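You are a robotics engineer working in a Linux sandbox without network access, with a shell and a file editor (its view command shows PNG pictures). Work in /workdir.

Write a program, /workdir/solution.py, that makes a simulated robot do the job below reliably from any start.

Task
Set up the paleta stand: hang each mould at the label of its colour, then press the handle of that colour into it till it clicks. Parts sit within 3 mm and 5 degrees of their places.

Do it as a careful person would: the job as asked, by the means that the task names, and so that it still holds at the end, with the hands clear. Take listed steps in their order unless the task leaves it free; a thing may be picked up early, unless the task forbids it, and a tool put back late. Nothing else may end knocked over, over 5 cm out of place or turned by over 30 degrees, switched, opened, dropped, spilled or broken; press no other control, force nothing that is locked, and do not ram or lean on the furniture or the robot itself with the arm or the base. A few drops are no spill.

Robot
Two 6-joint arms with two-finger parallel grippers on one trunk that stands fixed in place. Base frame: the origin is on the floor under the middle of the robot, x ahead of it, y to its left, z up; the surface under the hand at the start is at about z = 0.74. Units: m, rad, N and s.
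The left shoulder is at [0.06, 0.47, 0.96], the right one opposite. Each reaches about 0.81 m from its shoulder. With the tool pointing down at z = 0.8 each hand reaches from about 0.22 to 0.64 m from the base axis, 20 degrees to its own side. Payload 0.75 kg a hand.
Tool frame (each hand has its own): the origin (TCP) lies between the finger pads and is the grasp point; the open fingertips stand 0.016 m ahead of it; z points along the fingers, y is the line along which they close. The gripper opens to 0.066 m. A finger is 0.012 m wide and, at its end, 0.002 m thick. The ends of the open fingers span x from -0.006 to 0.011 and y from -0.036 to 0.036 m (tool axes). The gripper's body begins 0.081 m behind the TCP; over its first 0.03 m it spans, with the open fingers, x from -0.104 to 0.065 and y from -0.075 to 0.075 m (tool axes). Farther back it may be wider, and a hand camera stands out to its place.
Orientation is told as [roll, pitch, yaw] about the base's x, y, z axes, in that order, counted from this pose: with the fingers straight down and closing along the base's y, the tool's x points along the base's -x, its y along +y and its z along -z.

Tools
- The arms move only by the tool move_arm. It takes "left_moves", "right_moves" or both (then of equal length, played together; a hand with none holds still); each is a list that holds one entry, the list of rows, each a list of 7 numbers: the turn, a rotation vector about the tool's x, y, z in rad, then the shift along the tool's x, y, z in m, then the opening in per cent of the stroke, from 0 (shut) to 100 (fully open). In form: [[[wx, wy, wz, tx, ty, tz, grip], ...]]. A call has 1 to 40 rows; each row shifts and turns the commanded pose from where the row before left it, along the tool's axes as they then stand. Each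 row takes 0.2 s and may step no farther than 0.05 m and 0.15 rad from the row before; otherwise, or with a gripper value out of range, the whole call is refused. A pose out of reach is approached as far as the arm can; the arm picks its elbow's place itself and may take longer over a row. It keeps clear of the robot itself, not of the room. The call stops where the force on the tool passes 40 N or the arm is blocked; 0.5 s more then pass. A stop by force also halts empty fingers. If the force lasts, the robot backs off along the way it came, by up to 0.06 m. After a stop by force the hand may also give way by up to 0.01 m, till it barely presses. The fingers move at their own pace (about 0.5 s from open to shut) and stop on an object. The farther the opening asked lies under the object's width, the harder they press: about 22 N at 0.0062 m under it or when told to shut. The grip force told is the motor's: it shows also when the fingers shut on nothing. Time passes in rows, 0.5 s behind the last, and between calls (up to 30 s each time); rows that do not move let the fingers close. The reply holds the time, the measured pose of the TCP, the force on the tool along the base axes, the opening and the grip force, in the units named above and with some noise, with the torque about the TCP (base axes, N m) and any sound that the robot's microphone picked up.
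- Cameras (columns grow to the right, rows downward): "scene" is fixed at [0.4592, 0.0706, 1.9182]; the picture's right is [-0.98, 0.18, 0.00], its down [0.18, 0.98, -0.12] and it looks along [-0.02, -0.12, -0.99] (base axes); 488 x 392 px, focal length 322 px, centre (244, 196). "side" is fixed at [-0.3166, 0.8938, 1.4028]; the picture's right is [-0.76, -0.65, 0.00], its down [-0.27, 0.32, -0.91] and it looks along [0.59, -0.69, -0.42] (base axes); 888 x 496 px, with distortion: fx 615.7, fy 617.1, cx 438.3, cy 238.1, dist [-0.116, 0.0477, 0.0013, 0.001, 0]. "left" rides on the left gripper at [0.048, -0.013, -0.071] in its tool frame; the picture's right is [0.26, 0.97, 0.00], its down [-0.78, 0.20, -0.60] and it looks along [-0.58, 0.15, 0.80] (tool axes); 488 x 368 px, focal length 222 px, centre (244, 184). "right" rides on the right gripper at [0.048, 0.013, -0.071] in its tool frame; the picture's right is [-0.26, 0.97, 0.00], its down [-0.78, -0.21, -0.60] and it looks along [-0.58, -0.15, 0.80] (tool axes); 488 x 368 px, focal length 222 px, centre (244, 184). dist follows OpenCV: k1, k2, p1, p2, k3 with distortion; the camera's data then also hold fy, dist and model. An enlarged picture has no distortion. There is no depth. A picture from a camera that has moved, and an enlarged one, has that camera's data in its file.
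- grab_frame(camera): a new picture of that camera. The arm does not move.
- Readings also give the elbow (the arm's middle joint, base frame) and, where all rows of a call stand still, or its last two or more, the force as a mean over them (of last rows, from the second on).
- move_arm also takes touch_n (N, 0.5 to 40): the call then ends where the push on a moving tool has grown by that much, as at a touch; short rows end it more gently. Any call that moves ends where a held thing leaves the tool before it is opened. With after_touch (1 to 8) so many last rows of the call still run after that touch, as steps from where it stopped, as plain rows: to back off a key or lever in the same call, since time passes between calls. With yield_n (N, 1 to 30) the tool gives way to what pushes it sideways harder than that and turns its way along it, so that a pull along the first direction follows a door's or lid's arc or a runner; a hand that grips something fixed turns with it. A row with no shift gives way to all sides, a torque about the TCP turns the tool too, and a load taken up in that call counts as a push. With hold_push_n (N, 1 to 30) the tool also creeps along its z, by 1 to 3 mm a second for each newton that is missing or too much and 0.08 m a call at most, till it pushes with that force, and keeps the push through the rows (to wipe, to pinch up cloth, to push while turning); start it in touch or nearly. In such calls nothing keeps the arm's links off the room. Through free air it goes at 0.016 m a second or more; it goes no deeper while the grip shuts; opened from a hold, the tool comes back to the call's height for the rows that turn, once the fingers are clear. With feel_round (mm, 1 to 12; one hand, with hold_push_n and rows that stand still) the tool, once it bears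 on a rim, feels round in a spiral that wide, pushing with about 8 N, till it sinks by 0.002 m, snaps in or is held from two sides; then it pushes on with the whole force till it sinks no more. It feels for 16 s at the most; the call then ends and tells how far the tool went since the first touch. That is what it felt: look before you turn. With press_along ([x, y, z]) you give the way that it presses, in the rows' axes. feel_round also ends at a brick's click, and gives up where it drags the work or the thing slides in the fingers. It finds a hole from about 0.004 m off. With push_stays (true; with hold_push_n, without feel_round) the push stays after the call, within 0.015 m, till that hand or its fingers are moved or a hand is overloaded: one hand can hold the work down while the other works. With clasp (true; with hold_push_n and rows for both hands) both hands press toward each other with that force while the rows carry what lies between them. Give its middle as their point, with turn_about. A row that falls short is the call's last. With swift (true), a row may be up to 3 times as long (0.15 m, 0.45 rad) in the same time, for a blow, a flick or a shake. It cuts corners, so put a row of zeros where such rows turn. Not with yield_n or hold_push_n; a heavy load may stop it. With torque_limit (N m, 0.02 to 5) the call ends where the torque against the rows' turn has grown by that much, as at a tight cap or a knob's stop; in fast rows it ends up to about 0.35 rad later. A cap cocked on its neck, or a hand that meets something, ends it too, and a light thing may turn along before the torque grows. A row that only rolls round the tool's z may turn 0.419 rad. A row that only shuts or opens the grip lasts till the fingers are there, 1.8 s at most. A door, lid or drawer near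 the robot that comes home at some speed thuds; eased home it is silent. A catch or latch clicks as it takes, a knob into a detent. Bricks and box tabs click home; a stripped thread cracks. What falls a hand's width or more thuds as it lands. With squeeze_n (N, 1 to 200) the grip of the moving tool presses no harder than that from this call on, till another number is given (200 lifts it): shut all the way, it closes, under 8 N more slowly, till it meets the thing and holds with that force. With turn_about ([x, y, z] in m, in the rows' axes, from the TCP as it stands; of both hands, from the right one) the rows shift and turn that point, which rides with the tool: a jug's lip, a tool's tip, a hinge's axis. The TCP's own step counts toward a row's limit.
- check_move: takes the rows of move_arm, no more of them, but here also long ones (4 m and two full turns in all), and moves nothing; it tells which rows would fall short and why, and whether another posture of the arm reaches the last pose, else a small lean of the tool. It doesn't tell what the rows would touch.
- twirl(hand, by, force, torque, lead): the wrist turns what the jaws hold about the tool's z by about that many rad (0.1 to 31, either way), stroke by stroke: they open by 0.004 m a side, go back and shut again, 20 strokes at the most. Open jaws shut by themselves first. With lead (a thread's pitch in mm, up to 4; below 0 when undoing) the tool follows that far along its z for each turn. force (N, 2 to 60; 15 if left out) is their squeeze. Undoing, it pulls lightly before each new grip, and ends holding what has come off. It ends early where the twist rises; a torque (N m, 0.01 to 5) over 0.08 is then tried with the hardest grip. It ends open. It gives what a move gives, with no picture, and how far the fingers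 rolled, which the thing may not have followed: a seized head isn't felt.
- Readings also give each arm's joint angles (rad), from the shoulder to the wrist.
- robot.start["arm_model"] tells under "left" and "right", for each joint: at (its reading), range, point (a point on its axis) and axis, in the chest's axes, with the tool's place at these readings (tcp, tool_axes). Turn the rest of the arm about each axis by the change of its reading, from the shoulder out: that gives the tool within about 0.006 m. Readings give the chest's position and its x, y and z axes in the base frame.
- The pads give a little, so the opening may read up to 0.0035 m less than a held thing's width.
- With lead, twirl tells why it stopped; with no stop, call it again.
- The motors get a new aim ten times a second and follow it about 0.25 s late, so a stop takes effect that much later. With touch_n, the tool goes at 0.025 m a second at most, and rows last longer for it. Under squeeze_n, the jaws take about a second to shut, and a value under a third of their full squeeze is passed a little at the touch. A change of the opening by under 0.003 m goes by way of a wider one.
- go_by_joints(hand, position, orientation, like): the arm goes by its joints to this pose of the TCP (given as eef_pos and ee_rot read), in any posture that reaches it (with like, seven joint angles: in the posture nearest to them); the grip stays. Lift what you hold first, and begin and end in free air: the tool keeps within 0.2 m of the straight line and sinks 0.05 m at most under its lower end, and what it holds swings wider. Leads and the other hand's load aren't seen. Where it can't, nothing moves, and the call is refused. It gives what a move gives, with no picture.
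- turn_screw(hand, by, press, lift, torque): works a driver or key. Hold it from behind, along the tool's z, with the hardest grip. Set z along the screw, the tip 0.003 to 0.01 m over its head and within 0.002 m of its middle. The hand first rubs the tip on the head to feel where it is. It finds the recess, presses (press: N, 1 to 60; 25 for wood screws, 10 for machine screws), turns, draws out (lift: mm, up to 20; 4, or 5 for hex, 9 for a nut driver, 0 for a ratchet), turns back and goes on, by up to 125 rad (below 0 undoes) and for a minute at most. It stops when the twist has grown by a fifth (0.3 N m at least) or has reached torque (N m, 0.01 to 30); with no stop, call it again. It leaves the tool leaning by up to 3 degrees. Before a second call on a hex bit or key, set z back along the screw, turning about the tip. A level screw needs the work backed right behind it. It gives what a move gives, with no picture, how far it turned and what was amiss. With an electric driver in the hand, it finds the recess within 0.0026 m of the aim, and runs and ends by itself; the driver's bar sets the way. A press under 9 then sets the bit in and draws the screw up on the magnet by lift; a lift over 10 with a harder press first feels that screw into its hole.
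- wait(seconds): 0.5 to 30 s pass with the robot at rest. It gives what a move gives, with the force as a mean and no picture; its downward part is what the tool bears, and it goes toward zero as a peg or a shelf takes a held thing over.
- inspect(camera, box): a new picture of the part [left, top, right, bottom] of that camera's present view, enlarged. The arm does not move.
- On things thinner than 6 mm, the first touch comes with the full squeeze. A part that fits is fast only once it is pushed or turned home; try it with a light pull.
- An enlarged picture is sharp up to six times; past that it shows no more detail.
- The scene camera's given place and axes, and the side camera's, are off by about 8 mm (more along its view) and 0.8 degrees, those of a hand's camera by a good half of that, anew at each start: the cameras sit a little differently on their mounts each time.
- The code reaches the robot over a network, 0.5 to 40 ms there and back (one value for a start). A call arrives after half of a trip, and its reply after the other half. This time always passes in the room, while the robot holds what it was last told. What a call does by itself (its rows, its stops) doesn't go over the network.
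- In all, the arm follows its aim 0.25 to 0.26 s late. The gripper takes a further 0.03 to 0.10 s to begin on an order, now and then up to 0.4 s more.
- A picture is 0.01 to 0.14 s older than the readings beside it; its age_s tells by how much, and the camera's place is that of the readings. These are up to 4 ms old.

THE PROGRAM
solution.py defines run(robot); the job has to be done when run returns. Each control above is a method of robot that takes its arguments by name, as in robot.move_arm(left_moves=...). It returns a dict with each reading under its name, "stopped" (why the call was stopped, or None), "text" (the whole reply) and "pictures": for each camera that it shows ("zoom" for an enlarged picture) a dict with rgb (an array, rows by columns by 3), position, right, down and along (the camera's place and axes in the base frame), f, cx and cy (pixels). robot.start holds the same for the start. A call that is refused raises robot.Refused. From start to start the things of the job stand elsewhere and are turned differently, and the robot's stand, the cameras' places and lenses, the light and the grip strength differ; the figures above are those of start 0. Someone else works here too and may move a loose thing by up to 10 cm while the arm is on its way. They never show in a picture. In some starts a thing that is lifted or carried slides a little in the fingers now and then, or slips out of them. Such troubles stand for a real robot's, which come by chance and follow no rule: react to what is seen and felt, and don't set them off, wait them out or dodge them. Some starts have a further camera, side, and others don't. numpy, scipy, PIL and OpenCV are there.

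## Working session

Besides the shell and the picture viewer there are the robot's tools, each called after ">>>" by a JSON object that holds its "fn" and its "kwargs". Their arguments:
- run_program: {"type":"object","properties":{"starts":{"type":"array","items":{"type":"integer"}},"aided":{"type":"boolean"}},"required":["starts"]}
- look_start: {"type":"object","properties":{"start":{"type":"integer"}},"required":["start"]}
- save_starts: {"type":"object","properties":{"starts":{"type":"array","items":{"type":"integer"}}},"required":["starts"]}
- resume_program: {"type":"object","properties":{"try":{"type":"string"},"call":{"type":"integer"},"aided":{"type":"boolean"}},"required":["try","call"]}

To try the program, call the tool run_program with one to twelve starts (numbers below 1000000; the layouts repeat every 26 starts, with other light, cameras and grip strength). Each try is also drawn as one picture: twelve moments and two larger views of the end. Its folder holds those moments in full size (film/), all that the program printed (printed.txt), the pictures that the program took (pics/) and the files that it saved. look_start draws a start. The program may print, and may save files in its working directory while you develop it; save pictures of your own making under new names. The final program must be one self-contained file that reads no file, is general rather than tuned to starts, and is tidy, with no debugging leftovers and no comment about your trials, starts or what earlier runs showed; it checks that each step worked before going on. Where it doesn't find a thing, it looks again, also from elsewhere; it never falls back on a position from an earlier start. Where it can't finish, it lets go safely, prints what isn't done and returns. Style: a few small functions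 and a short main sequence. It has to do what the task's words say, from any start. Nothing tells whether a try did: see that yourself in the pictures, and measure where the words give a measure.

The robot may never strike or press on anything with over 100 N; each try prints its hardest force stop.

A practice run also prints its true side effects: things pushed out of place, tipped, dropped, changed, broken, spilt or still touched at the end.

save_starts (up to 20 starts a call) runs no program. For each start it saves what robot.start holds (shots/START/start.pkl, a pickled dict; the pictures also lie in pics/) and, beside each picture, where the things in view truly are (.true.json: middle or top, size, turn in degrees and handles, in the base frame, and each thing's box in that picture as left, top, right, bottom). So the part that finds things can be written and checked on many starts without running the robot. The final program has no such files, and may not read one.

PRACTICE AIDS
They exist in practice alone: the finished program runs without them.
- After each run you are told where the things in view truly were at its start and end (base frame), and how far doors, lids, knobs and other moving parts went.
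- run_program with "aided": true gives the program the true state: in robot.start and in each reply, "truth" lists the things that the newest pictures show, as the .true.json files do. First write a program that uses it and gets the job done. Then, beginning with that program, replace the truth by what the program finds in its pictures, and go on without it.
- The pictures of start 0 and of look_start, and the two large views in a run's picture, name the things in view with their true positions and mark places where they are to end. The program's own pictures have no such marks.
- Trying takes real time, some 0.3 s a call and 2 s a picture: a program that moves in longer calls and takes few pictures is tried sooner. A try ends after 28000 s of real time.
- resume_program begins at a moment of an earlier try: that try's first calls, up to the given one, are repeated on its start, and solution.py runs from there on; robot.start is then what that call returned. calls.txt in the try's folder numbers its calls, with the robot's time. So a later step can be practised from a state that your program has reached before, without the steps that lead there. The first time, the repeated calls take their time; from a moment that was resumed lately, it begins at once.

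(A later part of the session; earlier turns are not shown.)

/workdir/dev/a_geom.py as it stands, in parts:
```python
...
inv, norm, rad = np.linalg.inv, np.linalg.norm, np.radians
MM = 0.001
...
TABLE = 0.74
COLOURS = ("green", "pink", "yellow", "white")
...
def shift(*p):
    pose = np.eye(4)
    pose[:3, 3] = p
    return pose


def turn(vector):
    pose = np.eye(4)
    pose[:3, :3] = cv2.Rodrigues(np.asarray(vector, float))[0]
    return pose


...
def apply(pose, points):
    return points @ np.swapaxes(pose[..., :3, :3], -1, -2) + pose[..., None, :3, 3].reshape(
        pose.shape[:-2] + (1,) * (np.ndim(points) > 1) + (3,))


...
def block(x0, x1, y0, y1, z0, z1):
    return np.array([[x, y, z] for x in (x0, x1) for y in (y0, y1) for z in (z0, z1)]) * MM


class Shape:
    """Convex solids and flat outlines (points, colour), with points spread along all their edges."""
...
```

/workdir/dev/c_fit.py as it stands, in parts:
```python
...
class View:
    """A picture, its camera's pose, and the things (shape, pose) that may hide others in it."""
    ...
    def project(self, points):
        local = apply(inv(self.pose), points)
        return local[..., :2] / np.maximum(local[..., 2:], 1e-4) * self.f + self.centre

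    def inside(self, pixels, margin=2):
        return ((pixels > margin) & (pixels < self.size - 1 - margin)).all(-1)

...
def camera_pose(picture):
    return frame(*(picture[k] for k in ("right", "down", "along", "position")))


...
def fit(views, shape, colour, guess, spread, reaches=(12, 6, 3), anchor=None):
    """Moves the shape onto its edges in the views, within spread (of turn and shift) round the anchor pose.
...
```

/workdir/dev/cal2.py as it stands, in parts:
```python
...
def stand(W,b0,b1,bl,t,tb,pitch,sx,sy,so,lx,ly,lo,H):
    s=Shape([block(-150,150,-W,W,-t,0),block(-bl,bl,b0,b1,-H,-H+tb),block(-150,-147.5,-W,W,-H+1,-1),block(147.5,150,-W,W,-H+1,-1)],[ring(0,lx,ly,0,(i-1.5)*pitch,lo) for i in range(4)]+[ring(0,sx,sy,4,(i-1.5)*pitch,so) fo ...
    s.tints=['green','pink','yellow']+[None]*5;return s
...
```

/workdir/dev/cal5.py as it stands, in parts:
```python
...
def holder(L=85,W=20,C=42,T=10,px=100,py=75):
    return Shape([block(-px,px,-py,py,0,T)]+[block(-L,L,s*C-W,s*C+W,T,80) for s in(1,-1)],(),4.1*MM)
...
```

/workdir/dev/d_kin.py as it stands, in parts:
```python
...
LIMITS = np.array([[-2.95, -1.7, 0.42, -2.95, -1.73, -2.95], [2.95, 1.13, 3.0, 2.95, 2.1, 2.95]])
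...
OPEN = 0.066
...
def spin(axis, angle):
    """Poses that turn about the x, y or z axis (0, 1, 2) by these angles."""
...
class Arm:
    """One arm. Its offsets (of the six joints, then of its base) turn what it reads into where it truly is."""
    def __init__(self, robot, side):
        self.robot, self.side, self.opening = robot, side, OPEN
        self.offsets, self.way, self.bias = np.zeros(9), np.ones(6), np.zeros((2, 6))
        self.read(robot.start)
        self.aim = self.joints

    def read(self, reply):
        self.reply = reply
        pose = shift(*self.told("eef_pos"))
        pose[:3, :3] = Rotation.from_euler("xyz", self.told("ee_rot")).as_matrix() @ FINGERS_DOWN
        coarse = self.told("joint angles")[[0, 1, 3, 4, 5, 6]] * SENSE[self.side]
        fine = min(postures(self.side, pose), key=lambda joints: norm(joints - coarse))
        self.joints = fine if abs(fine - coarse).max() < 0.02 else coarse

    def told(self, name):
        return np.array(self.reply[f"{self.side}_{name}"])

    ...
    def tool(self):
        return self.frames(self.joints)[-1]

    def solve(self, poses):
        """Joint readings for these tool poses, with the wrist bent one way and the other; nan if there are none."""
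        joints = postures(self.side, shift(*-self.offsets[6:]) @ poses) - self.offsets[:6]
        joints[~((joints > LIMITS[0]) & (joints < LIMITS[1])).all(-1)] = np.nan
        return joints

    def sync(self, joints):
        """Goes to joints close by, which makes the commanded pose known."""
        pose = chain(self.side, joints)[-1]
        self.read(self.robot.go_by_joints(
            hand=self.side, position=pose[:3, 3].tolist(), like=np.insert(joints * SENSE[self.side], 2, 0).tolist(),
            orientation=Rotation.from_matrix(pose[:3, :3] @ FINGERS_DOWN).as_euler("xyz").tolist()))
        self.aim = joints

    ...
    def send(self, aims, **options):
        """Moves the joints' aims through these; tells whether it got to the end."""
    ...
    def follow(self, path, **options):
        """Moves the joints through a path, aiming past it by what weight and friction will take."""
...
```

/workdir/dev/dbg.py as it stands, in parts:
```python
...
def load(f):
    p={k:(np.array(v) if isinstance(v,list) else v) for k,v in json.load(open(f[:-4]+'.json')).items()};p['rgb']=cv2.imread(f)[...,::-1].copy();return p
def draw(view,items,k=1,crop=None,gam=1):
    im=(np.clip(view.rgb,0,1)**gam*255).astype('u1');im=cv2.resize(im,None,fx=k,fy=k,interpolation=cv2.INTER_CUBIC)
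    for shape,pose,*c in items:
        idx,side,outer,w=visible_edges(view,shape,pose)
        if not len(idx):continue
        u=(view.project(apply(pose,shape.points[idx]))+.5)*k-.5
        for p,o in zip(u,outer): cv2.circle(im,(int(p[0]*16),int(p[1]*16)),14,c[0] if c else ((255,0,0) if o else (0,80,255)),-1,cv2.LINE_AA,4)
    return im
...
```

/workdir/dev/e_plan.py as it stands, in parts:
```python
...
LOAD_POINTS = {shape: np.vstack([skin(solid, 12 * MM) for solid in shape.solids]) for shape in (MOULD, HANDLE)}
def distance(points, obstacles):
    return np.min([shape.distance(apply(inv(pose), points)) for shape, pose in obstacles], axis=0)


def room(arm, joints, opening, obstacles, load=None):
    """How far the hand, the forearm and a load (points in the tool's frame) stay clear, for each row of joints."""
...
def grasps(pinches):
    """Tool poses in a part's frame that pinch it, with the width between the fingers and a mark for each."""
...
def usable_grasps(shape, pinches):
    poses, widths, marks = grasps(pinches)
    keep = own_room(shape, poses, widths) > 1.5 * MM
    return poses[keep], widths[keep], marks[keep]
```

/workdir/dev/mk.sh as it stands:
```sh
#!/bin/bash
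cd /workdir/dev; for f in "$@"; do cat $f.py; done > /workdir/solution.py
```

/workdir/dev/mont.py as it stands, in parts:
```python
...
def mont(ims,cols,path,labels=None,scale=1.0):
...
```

```bash
cd /workdir; cat >> dev/e_plan.py <<'E'


GRASPS = {
    MOULD: usable_grasps(MOULD, [((0, 0, -11), X, 56, 0, (0, 3, 6, 9)), ((0, 0, -11), Y, 31, 0, (6,)),
                                 ((15, 0, -11), Y, 31, 0, (6,)), ((-15, 0, -11), Y, 31, 0, (6,)),
                                 ((0, 0, -50), X, 48, -1, (3,)), ((0, 0, -50), Y, 23, -1, (3,))]),
    HANDLE: usable_grasps(HANDLE, [((0, 0, 36), X, 24, 0, (3, 5, 7, 10)), ((0, 0, 35), Y, 9.4, 0, (5, 10)),
                                   ((0, 0, -26), X, 14, -1.5, (6,)), ((0, 0, -26), Y, 4.3, -2, (6,)),
                                   ((0, 0, 0), X, 56, -2.5, (3,)), ((0, 0, 0), Y, 31, -3, (3,)),
                                   ((19, 0, -1.5), Z, 9, -3, (4,)), ((-19, 0, -1.5), Z, 9, -3, (4,))]),
}


def lying(shape, axis, degrees):
    """The shape's pose when it lies on the table under the origin, tipped about its x or y axis."""
    pose = turn(axis * rad(degrees))
    return shift(*-apply(pose, shape.centre)[:2], TABLE - apply(pose, shape.corners)[:, 2].min()) @ pose


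HALF_TURN = turn(Z * np.pi)
RESTS = {MOULD: [lying(MOULD, X, 83.8), lying(MOULD, Y, 84)], HANDLE: [lying(HANDLE, X, 78), lying(HANDLE, X, 105)]}
BACK, OVER_SEAT = 0.04, 0.08


def strokes(tools, lift):
    """For each tool pose: backed off along the fingers, half that, the pose itself, half lifted and lifted."""
    return np.stack([tools @ shift(0, 0, -BACK), tools @ shift(0, 0, -BACK / 2), tools,
                     shift(0, 0, lift / 2) @ tools, shift(0, 0, lift) @ tools], axis=1)


def rate(arm, tools, openings, lift, obstacles):
    """A mark for how safely the arm works at each of these tool poses (-inf: not at all), and its joints there."""
    joints = arm.solve(strokes(tools, lift))
    with np.errstate(invalid="ignore"):
        wrist = abs(joints[..., 4]).min(2)
        spare = np.minimum(joints - LIMITS[0], LIMITS[1] - joints).min((2, 3))
        marks = 8 * np.minimum(wrist - 0.5, 0) + 12 * np.minimum(spare - 0.25, 0)
        marks[~((wrist > 0.25) & (spare > 0.04) & (abs(np.diff(joints, axis=2)).max((2, 3)) < 0.7))] = -np.inf
    bend, each = marks.argmax(0), np.arange(len(tools))
    marks, joints = marks[bend, each], joints[bend, each]
    clear = np.full(len(tools), 5 * MM)
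    for k in (2, 0, 1, 3, 4):
        able = np.isfinite(marks) & (clear > 1.5 * MM)
        if able.any():
            clear[able] = np.minimum(clear[able], room(arm, joints[able, k], openings[able], obstacles))
    return np.where(clear > 1.5 * MM, marks + 0.7 * (clear / MM - 5), -np.inf), joints


def free_lift(part, obstacles):
    """How high the part has to be lifted to be free of all else."""
    points = apply(part.pose, LOAD_POINTS[part.shape])
    return next((h for h in (0.035, 0.06, 0.08) if distance(points + Z * h, obstacles).min() > 0.012), 0.1)


def rate_pick(arm, poses, grasps, widths, lift, obstacles):
    return rate(arm, poses @ grasps, np.minimum(widths + 9 * MM, OPEN), lift, obstacles)[0]


def rate_seat(arm, seat, grasps, widths, obstacles):
    """The mark of each grasp for putting a part on its seat, and the better of the seat's two ways round."""
    marks = []
    for pose in (seat, seat @ HALF_TURN):
        tools = pose @ grasps
        slant, sight = np.arccos(-tools[:, 2, 2]), np.arccos(-(tools @ arm.mount)[:, 2, 2])
        marks.append(rate(arm, tools, widths + 6 * MM, OVER_SEAT, obstacles)[0] - slant - 3 * np.maximum(sight - 0.9, 0))
    return np.max(marks, 0), np.array([seat, seat @ HALF_TURN])[np.argmax(marks, 0)]


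def seat_marks(arms, world, part):
    """For each arm, the mark of each of the part's grasps at its seat."""
    poses, widths, marks = GRASPS[part.shape]
    by_top = apply(poses, FINGERTIP)[:, 2] > (-0.022 if part.shape is MOULD else 0.02)
    return {arm: np.where(by_top, marks, -np.inf) + rate_seat(arm, world.seat(part), poses, widths, world.obstacles(part))[0]
            for arm in arms}


def rest_places(world, part, at_seat, count=40):
    """Free places to lay the part down, with marks for taking it from there to its seat."""
    poses, widths, _ = GRASPS[part.shape]
    obstacles, chance = world.obstacles(part), world.chance
    spots = chance.uniform([world.front, -0.55, -np.pi], [0.65, 0.45, np.pi], (6000, 3))
    places = spin(2, spots[:, 2]) @ np.array(RESTS[part.shape])[chance.choice(2, len(spots), p=[0.75, 0.25])]
    places[:, :2, 3] += spots[:, :2]
    points = apply(places, LOAD_POINTS[part.shape][::3])
    points[..., 2] = TABLE + 0.015
    places = places[(distance(points, obstacles[1:]).min(1) > 0.018) & world.on_table(points, 0.02).all(1)]
    marks = np.full(len(places), -30.0)
    for arm, seat_mark in at_seat.items():
        if np.isfinite(seat_mark).any():
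            odds = np.exp((seat_mark - seat_mark.max()) / 2)
            for _ in range(3):
                k = chance.choice(len(odds), len(places), p=odds / odds.sum())
                marks = np.maximum(marks, seat_mark[k] + rate_pick(arm, places, poses[k], widths[k], 0.035, obstacles))
    return places, marks


def best_rest(arm, world, part, places, onward, grasps, widths, marks, tries=1500):
    """The best pairing found of a grasp with a place to lay the part down: mark, grasp's number, place."""
    odds, place_odds = (np.exp((m - m.max()) / 2) + 1e-4 * np.isfinite(m) for m in (marks, onward))
    k, n = (world.chance.choice(len(p), tries, p=p / p.sum()) for p in (odds, place_odds))
    poses = np.where(world.chance.random((tries, 1, 1)) < 0.5, places[n], places[n] @ HALF_TURN)
    total = marks[k] + onward[n] + rate(arm, poses @ grasps[k], widths[k] + 6 * MM, 0.035, world.obstacles(part))[0]
    return total.max(), k[total.argmax()], poses[total.argmax()]


def plan(arms, world, part):
    """The best way to take the part toward its seat: mark, arm, grasp, width, and where to put the part."""
    poses, widths, marks = GRASPS[part.shape]
    obstacles, at_seat, ways = world.obstacles(part), seat_marks(arms, world, part), []
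    at_pick = {arm: rate_pick(arm, part.pose, poses, widths, free_lift(part, obstacles), obstacles) for arm in arms}
    for arm in arms:
        total = at_pick[arm] + at_seat[arm]
        ways.append((total.max(), arm, poses[total.argmax()], widths[total.argmax()], None))
    if max(way[0] for way in ways) < -4:
        places, onward = rest_places(world, part, at_seat)
        for arm in arms:
            if np.isfinite(at_pick[arm]).any():
                mark, k, place = best_rest(arm, world, part, places, onward, poses, widths, at_pick[arm] + marks)
                ways.append((mark - 6, arm, poses[k], widths[k], place))
    return max(ways, key=lambda way: way[0])
E
cat > dev/f_world.py <<'E'


# ---------------------------------------------------------------- the table and what is on it

class Thing:
    """A shape with its colour, its pose and the covariance of that pose's turn and shift."""

    def __init__(self, shape, colour, pose=None):
        self.shape, self.colour, self.pose, self.doubt = shape, colour, pose, np.eye(6) * 1e-6


class World:
    """The stand, the parts and all that is to be kept clear of."""

    def __init__(self):
        self.stand, self.holder = Thing(STAND, None), Thing(HOLDER, "teal")
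        self.board, self.leaflet = Thing(BOARD, "teal"), Thing(LEAFLET, "white")
        self.moulds = {colour: Thing(MOULD, colour) for colour in COLOURS}
        self.handles = {colour: Thing(HANDLE, colour) for colour in COLOURS}
        self.things = [self.stand, self.holder, self.board, self.leaflet, *self.moulds.values(), *self.handles.values()]
        self.chance = np.random.default_rng(0)
        self.set_table(0.3, -0.62, 0.5)

    def set_table(self, front, right, left):
        """Takes the table's edges; a wall may stand at its right end and a loaded table at its left."""
        self.front, self.right, self.left = front, right, left
        top = TABLE / MM
        self.fixed = [(Shape([solid], spacing=1), np.eye(4)) for solid in (
            block(0, 1200, -900, 900, 600, top - 2), block(-300, 187, -630, 630, 700, 835),
            block(-60, 165, 365, 575, 830, 850), block(-60, 165, -575, -365, 830, 850),
            block(-20, 135, 400, 540, 830, 1010), block(-20, 135, -540, -400, 830, 1010),
            block(-220, -90, -60, 60, 830, 2000), block(-500, 1200, -1000, right / MM - 15, 0, 2000),
            block(200, 1200, left / MM + 20, 1200, 600, top + 55))]

    def on_table(self, points, margin):
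        x, y = points[..., 0], points[..., 1]
        return (x > self.front + margin) & (y > self.right + margin) & (y < self.left - margin)

    def obstacles(self, but=None):
        """Shapes and poses of all but one thing, the table first."""
        return self.fixed + [(t.shape, t.pose) for t in self.things if t is not but and t.pose is not None]

    def seat(self, part):
        """Where a part belongs: a mould's rim, and so its handle's lid, lies a collar's height over the stand."""
        return self.stand.pose @ shift(SLOTS[part.colour] * MM, 0, (STAND_TOP + COLLAR) * MM)
E
python3 - <<'E'
s=open('/workdir/dev/d_kin.py').read()
s=s.replace('''        self.read(robot.start)
        self.aim = self.joints
''','''        self.read(robot.start)
        self.aim, self.mount = self.joints, inv(self.tool()) @ camera_pose(robot.start["pictures"][side])
''')
open('/workdir/dev/d_kin.py','w').write(s)
E
cat > dev/truth.py <<'E'
def true_pose(t):
    n=t['name'];c=np.array(t['centre']);R=turn(Z*rad(t['yaw']));tilt=t['tilt']
    if 'mould' in n and 'board' not in n: return shift(*c)@R@turn(X*rad(tilt))@shift(0,0,.044)
    if 'paleta handle' in n:
        if tilt>60 and c[2]>.7625 and tilt>107: return shift(*c)@R@turn(Y*rad(tilt))@shift(0,0,.0095)
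        return shift(*c)@R@turn(-X*rad(tilt))@shift(0,0,.0095)
    if 'leaflet' in n: return shift(c[0],c[1],TABLE)@R@shift(0,-.096,0)@turn(X*LEAFLET_LEAN)
    return shift(c[0],c[1],TABLE)@R
def thing_of(w,n):
    p=n.split()
    if len(p)==3 and p[1]=='paleta': return (w.moulds if p[2]=='mould' else w.handles)[p[0]]
    return {'paleta stand':w.stand,'handle holder':w.holder,'mould board':w.board,'paleta leaflet':w.leaflet}.get(n)
def truth_world(w,things):
    for t in things:
        th=thing_of(w,t['name'])
        if th is not None: th.pose=true_pose(t)
E
cat > dev/pl1.py <<'E'
for f in ('a_geom','b_shapes','c_fit','d_kin','e_plan','f_world','truth','dbg'): exec(open(f'/workdir/dev/{f}.py').read())
FRONT=[.32,.24,.22,.24,.30,.19,.24,.2,.22,.24,.29,.18,.29,.28,.29,.23,.31,.23,.2,.18,.28,.2,.21,.22,.2,.23]
RIGHT=[-.69,-.7,-.6,-.62,-.63,-.74,-.7,-.68,-.68,-.68,-.78,-.68,-.62,-.62,-.7,-.75,-.75,-.66,-.75,-.7,-.64,-.78,-.7,-.65,-.7,-.63]
class Rb: pass
def mkworld(s):
    rb=Rb();rb.start=pickle.load(open(f'shots/{s}/start.pkl','rb'));arms=[Arm(rb,h) for h in('left','right')]
    w=World();w.set_table(FRONT[s],RIGHT[s],RIGHT[s]+1.2)
    for f in glob.glob(f'shots/{s}/pics/*.true.json'): truth_world(w,json.load(open(f))['things'])
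    if s<12: truth_world(w,pickle.load(open(f'runs/009_start{s}/scene.pkl','rb'))['truth'])
    if w.leaflet.pose is None: w.leaflet.pose=shift(max(.6,w.stand.pose[0,3]+.12),w.stand.pose[1,3],TABLE)@turn(-Z*np.pi/2)@turn(X*LEAFLET_LEAN)
    return arms,w
def desc(G,wd): 
    tip=apply(G,FINGERTIP);return 'w%d p%d'%(wd*1000,np.degrees(np.arccos(np.clip(-G[2,2],-1,1))))+('^' if G[2,0]>0 else 'v')
if __name__=='__main__':
  for s in map(int,sys.argv[1:]):
    arms,w=mkworld(s);out=[];t0=time.time()
    for grp in (w.moulds,w.handles):
        for c in ('pink','yellow','green','white'):
            p=grp[c];o=c[0].upper() if grp is w.handles else c[0]
            if p.pose is None: out.append(o+'?');continue
            for k in range(4):
                m,a,G,wd,pl=plan(arms,w,p)
                if not np.isfinite(m): o+=' FAIL';break
                o+=' %s%.0f %s'%(a.side[0],m,desc(G,wd))
                if pl is None:break
                p.pose=pl;o+=' >(%.2f %.2f)'%tuple(pl[:2,3])
            p.pose=w.seat(p);out.append(o)
    print(s,'%.0fs'%(time.time()-t0),' | '.join(out),flush=True)
E
export OMP_NUM_THREADS=1 OPENBLAS_NUM_THREADS=1; (python3 dev/pl1.py 0 1 2 3 4 5 > /tmp/o1 2>&1 &  python3 dev/pl1.py 6 7 8 9 10 11 >/tmp/o2 2>&1; wait); cat /tmp/o1 /tmp/o2
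```

```text
0 16s p l-3 w56 p37^ | y l-36 w48 p67^ >(0.39 0.07) l-7 w56 p82^ >(0.37 0.08) r-2 w56 p29^ | g l-4 w56 p29^ | w l-7 w56 p82^ >(0.39 0.05) r-3 w56 p45^ | P r-8 w14 p112v >(0.39 0.10) l1 w24 p52^ | Y r-8 w24 p112^ >(0.62 -0.51) r-1 w24 p82^ | G r-4 w24 p105v >(0.37 -0.04) l2 w24 p29^ | W r2 w24 p0v
1 13s p l-4 w56 p37^ | y l-13 w48 p59^ >(0.32 -0.07) r-3 w56 p45^ | g l-3 w56 p29^ | w l-5 w56 p105^ >(0.32 -0.05) r-1 w56 p29^ | P r-5 w24 p119v >(0.31 -0.11) r2 w24 p29^ | Y r-1 w24 p82^ | G r-1 w24 p45^ | W r2 w24 p7v
2 21s p l-3 w56 p45^ | y l-6 w56 p52^ | g l-5 w56 p45^ | w l-10 w56 p52^ >(0.31 -0.03) r-3 w56 p59^ | P r2 w9 p29^ | Y FAIL | G r-6 w14 p75v >(0.28 -0.04) l1 w24 p59^ | W r-6 w14 p90^ >(0.55 -0.41) r1 w24 p67^
3 19s p l-2 w56 p45^ | y l-6 w56 p52^ | g l-5 w56 p45^ | w l-7 w56 p90^ >(0.33 0.02) r-1 w56 p29^ | P r-5 w14 p112^ >(0.31 0.10) l2 w24 p29^ | Y r2 w9 p22^ | G r-5 w14 p67^ >(0.36 -0.11) l1 w24 p29^ | W r-3 w24 p82^
4 17s p l-4 w56 p37^ | y l-9 w48 p97v >(0.38 -0.01) r-3 w56 p45^ | g l-4 w56 p29^ | w l-6 w56 p112^ >(0.40 -0.04) r-2 w56 p37^ | P r-9 w24 p127v >(0.40 0.01) l0 w24 p52^ | Y r-5 w24 p119v >(0.38 -0.48) r1 w24 p45^ | G r-2 w24 p59^ >(0.41 -0.01) l2 w24 p29^ | W FAIL
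5 25s p l-4 w56 p37^ | y l-38 w56 p67v >(0.31 0.31) l-35 w56 p82^ >(0.26 0.37) l-35 w56 p82^ >(0.29 0.19) l-34 w56 p112^ >(0.26 0.23) | g l-3 w56 p29^ | w l-5 w56 p82v >(0.28 -0.01) r-1 w56 p29^ | P r-2 w24 p82^ | Y r-5 w14 p105v >(0.51 -0.49) r2 w24 p22^ | G r2 w9 p14^ | W r2 w24 p0v
6 15s p l-6 w48 p119^ >(0.34 -0.09) r0 w56 p29^ | y l-8 w48 p97v >(0.35 -0.06) r-1 w56 p29^ | g l-8 w48 p105v >(0.37 -0.11) r-1 w56 p29^ | w l-1 w56 p29^ | P r-4 w14 p97^ >(0.44 -0.55) r2 w24 p22^ | Y r2 w24 p29^ | G r2 w24 p14v | W r-3 w24 p82^
7 26s p l-7 w48 p90^ >(0.48 0.36) l-0 w56 p37^ | y FAIL | g l-8 w48 p82^ >(0.52 0.36) l-1 w56 p29^ | w l-9 w56 p112^ >(0.28 -0.15) r-2 w56 p37^ | P r-4 w24 p97v >(0.55 -0.47) r2 w24 p37^ | Y r-4 w24 p105v >(0.54 -0.47) r1 w24 p52^ | G r-4 w14 p82^ >(0.53 -0.48) r2 w24 p29^ | W r2 w24 p0v
8 27s p l-6 w48 p105^ >(0.31 -0.10) r0 w56 p29^ | y l-8 w48 p90^ >(0.33 -0.05) r-1 w56 p29^ | g l-3 w56 p29^ | w l-10 w56 p119^ >(0.36 -0.10) r-1 w56 p29^ | P r-4 w24 p112v >(0.29 -0.12) r2 w24 p22^ | Y r-5 w14 p82v >(0.45 -0.55) r2 w24 p22^ | G r-8 w9 p90v >(0.37 -0.13) r1 w24 p67^ | W r-5 w24 p97^ >(0.54 -0.50) r2 w24 p29^
9 19s p l-2 w56 p29^ | y l-5 w56 p52^ | g l-4 w56 p29^ | w l-6 w56 p82v >(0.29 0.12) r-2 w56 p29^ | P r-3 w24 p97v >(0.29 0.01) l2 w24 p29^ | Y r-6 w14 p127v >(0.32 -0.00) l1 w24 p52^ | G r-5 w24 p112v >(0.37 0.08) l2 w24 p29^ | W r2 w24 p0v
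10 20s p l-6 w48 p97^ >(0.36 -0.01) r-0 w56 p29^ | y l-9 w48 p75v >(0.36 0.01) r-1 w56 p29^ | g l-10 w48 p82^ >(0.37 0.03) r-3 w56 p45^ | w l-6 w56 p105^ >(0.38 -0.05) r-1 w56 p29^ | P r-7 w9 p90v >(0.36 -0.17) r2 w24 p29^ | Y r-4 w14 p90^ >(0.38 -0.20) r2 w24 p29^ | G r1 w24 p45^ | W r-6 w24 p105^ >(0.39 -0.14) r2 w24 p29^
11 28s p l-2 w56 p37^ | y FAIL | g l-5 w56 p37^ | w l-34 w56 p82^ >(0.32 0.40) l-35 w56 p112v >(0.64 0.37) l-13 w56 p90v >(0.30 -0.02) r-3 w56 p37^ | P r-4 w14 p82v >(0.56 -0.51) r2 w24 p22^ | Y r-5 w14 p97^ >(0.50 -0.47) r1 w24 p52^ | G FAIL | W r-6 w9 p90v >(0.60 -0.43) r2 w24 p22^
```

```bash
cd /workdir; cat > dev/pl2.py <<'E'
exec(open('/workdir/dev/pl1.py').read().split("if __name__")[0])
def why(arms,w,p,seat=False):
    poses,widths,marks=GRASPS[p.shape];ob=w.obstacles(p);names=['table','black','b1','b2','c1','c2','pole','wall','side']+[('%s%s'%({id(STAND):'stand',id(HOLDER):'holder',id(BOARD):'board',id(LEAFLET):'leaf',id(MOULD):'m',id(HANDLE):'h'}[id(t.shape)],t.colour)) for t in w.things if t is not p and t.pose is not None]
    for a in arms:
        rows=[]
        for P in ([w.seat(p),w.seat(p)@HALF_TURN] if seat else [p.pose]):
            T=P@poses;m,J=rate(a,T,widths+.009,.08 if seat else free_lift(p,ob),[(Shape([block(0,1,0,1,0,1)]),np.eye(4))])
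            ok=np.flatnonzero(np.isfinite(m))
            if not len(ok):continue
            R=np.array([[room(a,J[ok,k],np.minimum(widths[ok]+(.006 if seat else .009),OPEN),[o]) for k in range(5)] for o in ob])
            for i,k in enumerate(ok): r=R[:,:,i];o,kk=np.unravel_index(r.argmin(),r.shape);rows.append((round(r.min()*1000,1),round(m[k],1),desc(poses[k],widths[k]),names[o],int(kk),J[k,2].round(1).tolist()))
        rows.sort(key=lambda r:-min(r[0],5)-r[1]);seen=set();print(a.side,len(rows))
        for r in rows:
            if r[2] not in seen and len(seen)<6: seen.add(r[2]);print('   ',*r)
if __name__=='__main__':
  for arg in sys.argv[1:]:
    s,n=arg.split(':');arms,w=mkworld(int(s));c={c[0]:c for c in COLOURS}[n[0].lower()]
    if n[0].isupper():
        for m in w.moulds.values():m.pose=w.seat(m)
    print(arg);why(arms,w,(w.handles if n[0].isupper() else w.moulds)[c],n.endswith('s'))
E
python3 dev/pl2.py 7:y 7:ys 0:ys 2:Y 4:W 11:G 2>&1 | sed 's/np.float64//g'
```

```text
7:y
left 288
    6.1 0.0 w48 p67v mgreen 2 [-0.9, 0.5, 1.9, 0.7, 0.6, 1.5]
    8.0 0.0 w48 p67^ mgreen 2 [-0.9, 0.5, 1.9, 0.6, 0.6, -1.6]
    9.0 0.0 w48 p75v mgreen 2 [-0.8, 0.5, 1.9, 0.4, 0.6, 1.8]
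    9.2 0.0 w48 p75^ mgreen 2 [-0.8, 0.5, 1.9, 0.4, 0.6, -1.3]
    10.4 0.0 w48 p82v mgreen 2 [-0.8, 0.5, 1.8, 0.2, 0.7, 2.1]
    10.0 0.0 w48 p82^ mgreen 2 [-0.8, 0.5, 1.8, 0.2, 0.7, -1.1]
right 0
7:ys
left 138
    3.7 -0.0 w31 p29^ standNone 2 [-0.9, 0.9, 1.0, -0.3, 0.8, -2.5]
    3.6 0.0 w31 p37^ standNone 2 [-0.9, 0.9, 1.1, -0.5, 0.7, -2.3]
    3.5 0.0 w31 p45v standNone 2 [-0.9, 0.9, 1.2, -0.8, 0.5, 1.1]
    3.5 0.0 w31 p37v standNone 2 [-0.9, 0.8, 1.1, -0.5, 0.6, 0.9]
    3.6 -0.2 w31 p29v standNone 2 [-0.9, 0.9, 1.0, -0.3, 0.8, 0.7]
    3.9 -1.1 w31 p22^ standNone 2 [-1.0, 1.0, 0.8, -0.2, 1.0, -2.6]
right 552
    6.2 0.0 w56 p75v standNone 2 [1.2, 0.7, 2.0, -1.9, 1.1, 2.7]
    6.5 0.0 w56 p67v standNone 2 [1.2, 0.6, 2.0, -1.8, 1.0, 2.6]
    6.8 0.0 w56 p59v standNone 2 [1.1, 0.6, 2.0, -1.7, 0.8, 2.4]
    7.2 0.0 w56 p52v standNone 2 [1.1, 0.5, 1.9, -1.5, 0.7, 2.2]
    7.8 0.0 w56 p45^ standNone 2 [1.1, 0.5, 1.9, -1.3, 0.6, -1.2]
    7.7 0.0 w56 p45v standNone 2 [1.1, 0.5, 1.9, -1.2, 0.6, 1.9]
0:ys
left 0
right 448
    6.6 0.0 w56 p67^ standNone 2 [1.1, 0.9, 1.5, -1.4, 1.1, -0.9]
    6.5 0.0 w56 p67v standNone 2 [1.0, 0.8, 1.5, -1.4, 1.1, 2.2]
    6.9 0.0 w56 p59^ standNone 2 [1.0, 0.8, 1.5, -1.3, 1.1, -1.0]
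    6.8 0.0 w56 p59v standNone 2 [1.0, 0.8, 1.5, -1.3, 1.1, 2.1]
    7.3 0.0 w56 p52^ standNone 2 [1.0, 0.8, 1.4, -1.1, 1.0, -1.2]
    7.2 0.0 w56 p52v standNone 2 [1.0, 0.8, 1.4, -1.1, 1.0, 2.0]
2:Y
left 0
right 360
    -4.1 0.0 w14 p90^ holderteal 2 [0.7, 0.7, 1.6, -0.1, 1.0, -0.5]
    -4.3 0.0 w9 p90v holderteal 2 [0.7, 0.6, 1.7, -0.2, 0.9, -2.0]
    -5.9 0.0 w14 p90v holderteal 2 [0.7, 0.7, 1.6, -0.1, 1.0, 2.7]
    -6.8 0.0 w14 p82^ holderteal 2 [0.7, 0.6, 1.7, 0.0, 0.8, -0.6]
    -8.1 0.0 w14 p82v holderteal 2 [0.7, 0.6, 1.7, 0.0, 0.8, 2.6]
    -8.8 -0.0 w14 p97v mwhite 1 [0.7, 0.7, 1.5, -0.1, 1.2, 2.7]
4:W
left 0
right 135
    -0.5 -2.0 w14 p82^ holderteal 2 [0.4, 1.0, 0.9, 0.2, 0.9, -0.4]
    -4.1 -2.0 w9 p90v holderteal 2 [0.4, 1.0, 0.9, 0.2, 1.1, -2.0]
    -7.3 -1.9 w56 p90^ holderteal 2 [0.4, 1.0, 0.9, 0.1, 1.0, -0.4]
    -8.7 -1.0 w14 p75^ holderteal 1 [0.4, 1.0, 1.1, 0.3, 0.7, -0.6]
    -8.1 -1.6 w56 p90v holderteal 2 [0.4, 1.0, 0.9, 0.1, 1.0, 2.7]
    -12.7 -1.6 w24 p97^ holderteal 2 [0.4, 1.0, 0.9, 0.0, 1.1, -0.4]
11:G
left 0
right 234
    19.5 0.0 w4 p112v black 2 [0.9, 0.3, 2.3, 0.0, 0.6, -2.7]
    12.4 0.0 w4 p112^ black 2 [0.9, 0.3, 2.2, 0.0, 0.6, 0.4]
    21.3 0.0 w4 p119^ mwhite 2 [0.9, 0.3, 2.1, 0.1, 0.8, 0.3]
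    6.7 0.0 w4 p127^ mwhite 2 [0.8, 0.4, 2.0, 0.1, 0.9, 0.3]
    8.1 0.0 w31 p119^ black 2 [0.9, 0.3, 2.2, 0.1, 0.7, 0.4]
    7.7 0.0 w31 p127^ standNone 2 [0.9, 0.4, 2.1, 0.1, 0.9, 0.3]
```

```bash
cd /workdir; cat > /tmp/v.py <<'E'
exec(open('/workdir/dev/pl1.py').read().split("if __name__")[0])
ims=[]
for s in (1,2,4,5,8,9,10,11):
    arms,w=mkworld(s);d=pickle.load(open(f'runs/009_start{s}/scene.pkl','rb'))
    z=d['zooms'][2 if s not in (4,10) else 3];v=View(z)
    H,sh=fit([v],Shape([block(-100,100,-75,75,0,10)]),'teal',w.holder.pose,np.r_[.001,.001,.02,.02,.02,.001],(30,20,12,8,5))
    C=H@inv(w.holder.pose)
    ims.append(draw(v,[(HANDLE,C@h.pose,(255,0,0)) for h in w.handles.values()],1,gam=.8))
    if s==0: print(z['f'],z['cx'],z['cy'],z['along'],d['scene']['along'])
print(z['f'],z['cx'],z['cy'],z['along'],d['scene']['along'],d['scene']['f'])
mont(ims,4,'tmp/a.png',[1,2,4,5,8,9,10,11],1)
E
python3 /tmp/v.py
```

```text
1088.8 204.8 574.9 [ 0.01 -0.18 -0.98] [ 0.01 -0.18 -0.98] 310.8
```

View /workdir/tmp/a.png

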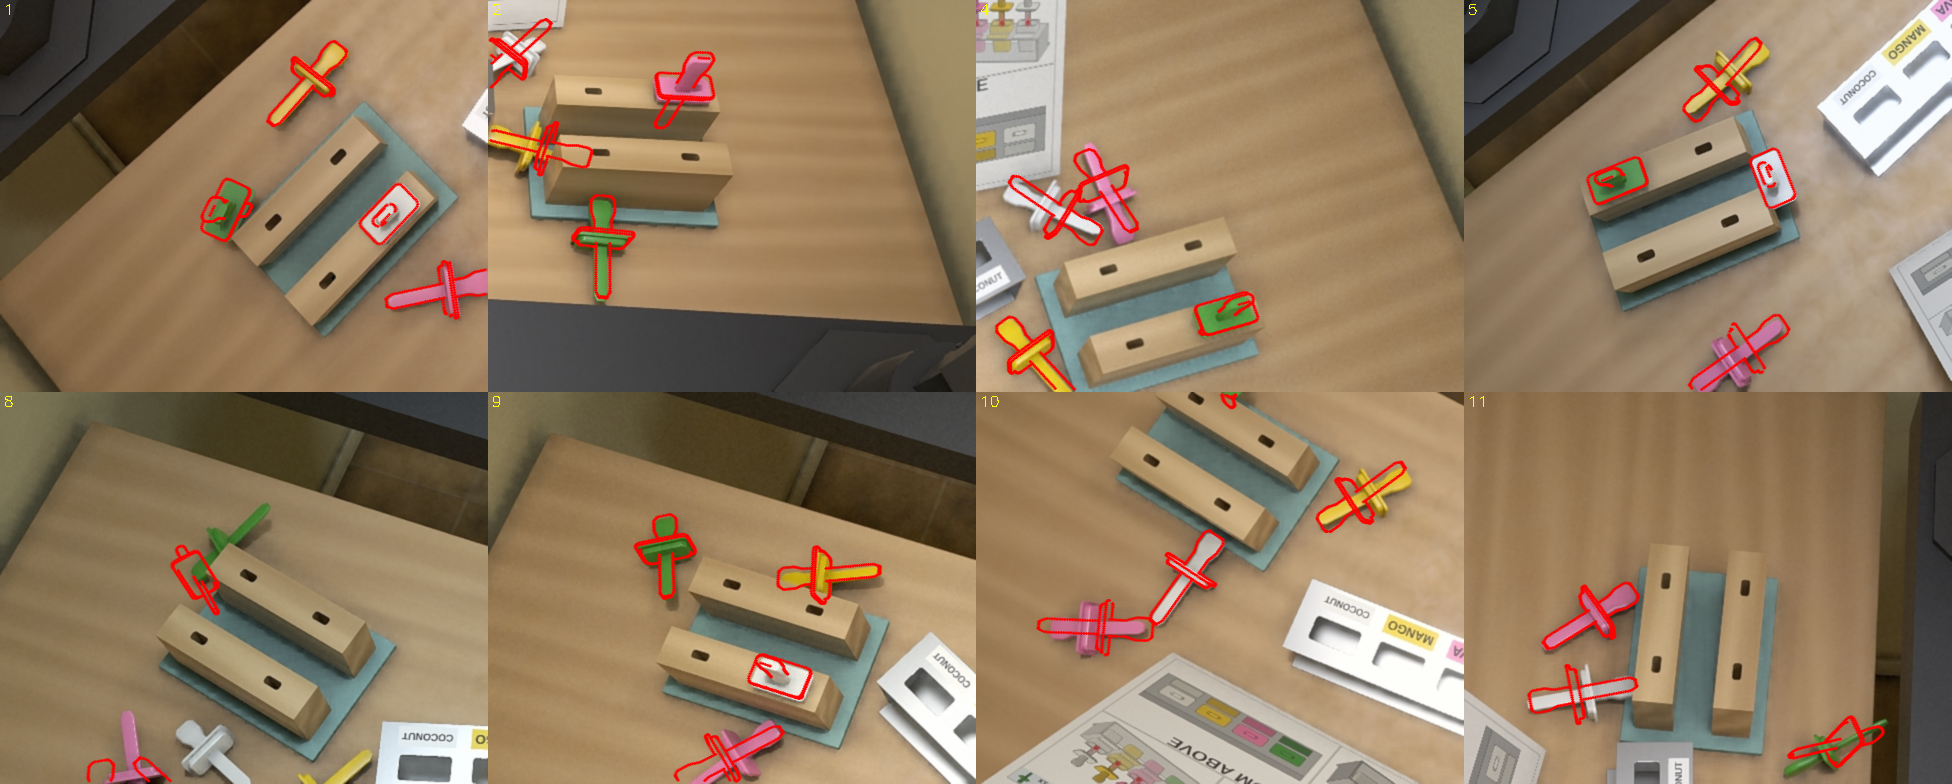

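```bash
cd /workdir
cat > dev/g_survey.py <<'E'


def overview(robot):
    """The scene camera's picture, with the table in it put together from enlarged pictures."""
    picture = robot.grab_frame(camera="scene")["pictures"]["scene"]
    view = View(picture)
    times = int(np.clip(round(norm(view.pose[:3, 3] - [0.45, 0, TABLE]) / view.f / MM), 2, 4))
    grid = np.array([[x, y, TABLE] for x in np.arange(0.24, 0.75, 0.02) for y in np.arange(-0.62, 0.5, 0.02)])
    pixels, tile = view.project(grid), view.size / times
    rgb = cv2.resize(picture["rgb"], None, fx=times, fy=times, interpolation=cv2.INTER_CUBIC)
    for corner in np.unique(pixels[view.inside(pixels)] // tile, axis=0) * tile:
        zoom = robot.inspect(camera="scene", box=[*corner, *np.minimum(corner + tile, view.size)])["pictures"]["zoom"]
        scale = times * view.f / zoom["f"]
        to_whole = np.c_[np.eye(2) * scale, (view.centre + 0.5) * times - 0.5 - View(zoom).centre * scale]
        cv2.warpAffine(zoom["rgb"], to_whole, rgb.shape[1::-1], rgb, cv2.INTER_LINEAR, cv2.BORDER_TRANSPARENT)
    return {**picture, "rgb": rgb, **{key: picture[key] * times for key in ("f", "cx", "cy")}}
E
cat > dev/e6.py <<'E'
import pickle
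def run(robot):
    arms=[Arm(robot,h) for h in('left','right')];out={}
    for a in arms:
        a.sync(a.joints+[0,-.15,.08,0,.07,0]);out[a.side]=[]
        for op in (.066,.03):
            a.opening=op;a.send([a.aim]*3);p=robot.grab_frame(camera=a.side)['pictures'][a.side];out[a.side].append((p,a.told('opening'),a.tool()))
        a.opening=OPEN
        a.follow([a.joints+[0,-.3,.2,0,.1,0],np.array([.7 if a.side=='left' else -.7,-1.0,2.05,0,2.0,0])])
    out['scene']=overview(robot);out['truth']=robot.grab_frame(camera='scene')['truth']
    pickle.dump(out,open('scene.pkl','wb'))
E
dev/mk.sh a_geom b_shapes c_fit d_kin g_survey e6
```

```text
(no output)
```

>>> {"fn": "run_program", "kwargs": {"starts": [26,28], "aided": true}}

```text
start 26: the program ran to its end; ended at 14 s after 22 calls; force stops 0; side effects: none; picture: runs/014_start26/film.png
truly, at the start (base frame, m): paleta stand middle [0.503, -0.073, 0.779], turned -107.0 degrees; green paleta mould middle [0.528, 0.238, 0.765], turned -73.0 degrees; pink paleta mould middle [0.486, 0.376, 0.765], turned -73.0 degrees; yellow paleta mould middle [0.55, 0.169, 0.765], turned -73.0 degrees; white paleta mould middle [0.507, 0.307, 0.765], turned -73.0 degrees; green paleta handle middle [0.367, -0.535, 0.758], turned 112.0 degrees; pink paleta handle middle [0.652, -0.406, 0.758], turned -71.0 degrees; yellow paleta handle middle [0.405, -0.293, 0.758], turned -31.0 degrees; white paleta handle middle [0.521, -0.351, 0.816], turned -85.0 degrees; handle holder middle [0.485, -0.4, 0.78], turned -85.0 degrees; mould board middle [0.518, 0.273, 0.748], turned -73.0 degrees
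truly, at the end (base frame, m): paleta stand middle [0.503, -0.073, 0.779], turned -107.0 degrees; green paleta mould middle [0.528, 0.238, 0.765], turned -73.0 degrees; pink paleta mould middle [0.486, 0.376, 0.765], turned -73.0 degrees; yellow paleta mould middle [0.55, 0.169, 0.765], turned -73.0 degrees; white paleta mould middle [0.507, 0.307, 0.765], turned -73.0 degrees; green paleta handle middle [0.367, -0.535, 0.758], turned 112.0 degrees; pink paleta handle middle [0.652, -0.406, 0.758], turned -71.0 degrees; yellow paleta handle middle [0.405, -0.293, 0.758], turned -31.0 degrees; white paleta handle middle [0.521, -0.351, 0.816], turned -85.0 degrees

start 28: the program ran to its end; ended at 14 s after 20 calls; force stops 0; side effects: none; picture: runs/014_start28/film.png
truly, at the start (base frame, m): paleta stand middle [0.448, 0.0, 0.779], turned -90.0 degrees; green paleta mould middle [0.386, 0.3, 0.765], turned -107.0 degrees; pink paleta mould middle [0.429, 0.437, 0.765], turned -107.0 degrees; yellow paleta mould middle [0.364, 0.231, 0.765], turned -107.0 degrees; white paleta mould middle [0.408, 0.369, 0.765], turned -107.0 degrees; green paleta handle middle [0.281, -0.268, 0.754], turned -93.0 degrees; pink paleta handle middle [0.438, -0.345, 0.816], turned -90.0 degrees; yellow paleta handle middle [0.4, -0.206, 0.762], turned 161.0 degrees; white paleta handle middle [0.539, -0.187, 0.758], turned 44.0 degrees; handle holder middle [0.398, -0.3, 0.78], turned -90.0 degrees; paleta leaflet middle [0.672, -0.035, 0.873], turned -82.0 degrees; mould board middle [0.397, 0.334, 0.748], turned -107.0 degrees
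truly, at the end (base frame, m): paleta stand middle [0.448, 0.0, 0.779], turned -90.0 degrees; green paleta mould middle [0.386, 0.3, 0.765], turned -107.0 degrees; pink paleta mould middle [0.429, 0.437, 0.765], turned -107.0 degrees; yellow paleta mould middle [0.364, 0.231, 0.765], turned -107.0 degrees; white paleta mould middle [0.408, 0.369, 0.765], turned -107.0 degrees; green paleta handle middle [0.281, -0.268, 0.754], turned -93.0 degrees; pink paleta handle middle [0.438, -0.345, 0.816], turned -90.0 degrees; yellow paleta handle middle [0.4, -0.206, 0.762], turned 161.0 degrees; white paleta handle middle [0.539, -0.187, 0.758], turned 44.0 degrees
```

```bash
cd /workdir; cat > /tmp/v.py <<'E'
exec(open('/workdir/dev/pl1.py').read().split("if __name__")[0])
ims=[]
for s in (26,28):
    d=pickle.load(open(f'runs/014_start{s}/scene.pkl','rb'));p=d['scene'];print(p['rgb'].shape,p['f'],p['position'],[k for k in p],d['left'][0][0]['f'],[k for k in d['left'][0][0]])
    ims.append(p['rgb'])
mont(ims,2,'tmp/a.png',None,.5)
E
python3 /tmp/v.py
```

```text
(1176, 1464, 3) 1203.3000000000002 [ 0.33 -0.03  1.92] ['position', 'right', 'down', 'along', 'f', 'cx', 'cy', 'age_s', 'rgb'] 222.3 ['position', 'right', 'down', 'along', 'f', 'cx', 'cy', 'age_s', 'rgb']
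(1176, 1464, 3) 1172.4 [0.58 0.03 1.84] ['position', 'right', 'down', 'along', 'f', 'cx', 'cy', 'age_s', 'rgb'] 222.3 ['position', 'right', 'down', 'along', 'f', 'cx', 'cy', 'age_s', 'rgb']
```

View /workdir/tmp/a.png

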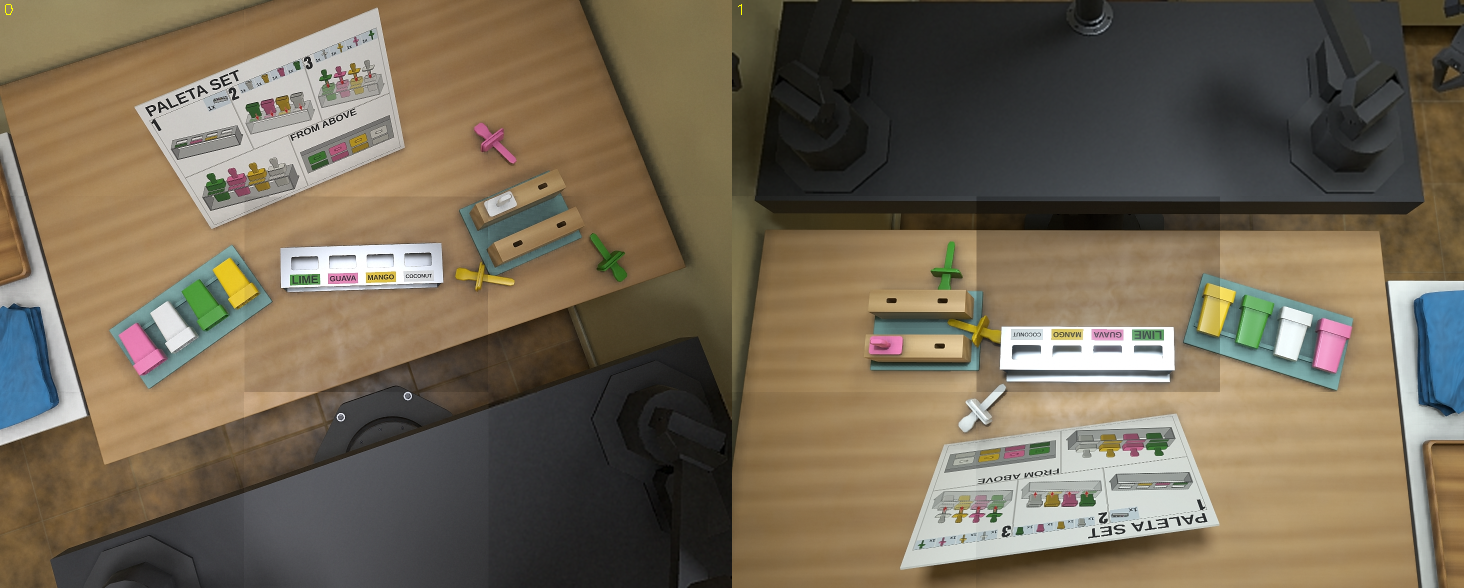

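```bash
cd /workdir; python3 - <<'E'
s=open('dev/g_survey.py').read()
s=s.replace('''        cv2.warpAffine(zoom["rgb"], to_whole,''','''        back = cv2.warpAffine(rgb, to_whole, zoom["rgb"].shape[1::-1], flags=cv2.WARP_INVERSE_MAP)
        evened = cv2.convertScaleAbs(zoom["rgb"], alpha=np.median((back + 1.0) / (zoom["rgb"] + 1.0)))
        cv2.warpAffine(evened, to_whole,''')
s=s.replace("box=[*corner, *np.minimum(corner + tile, view.size)])[\"pictures\"][\"zoom\"]","box=box)[\"pictures\"][\"zoom\"]")
s=s.replace("        zoom = robot.inspect","        box = np.r_[corner, np.minimum(corner + tile, view.size)].tolist()\n        zoom = robot.inspect")
open('dev/g_survey.py','w').write(s)
E
dev/mk.sh a_geom b_shapes c_fit d_kin g_survey e6
```

```text
(no output)
```

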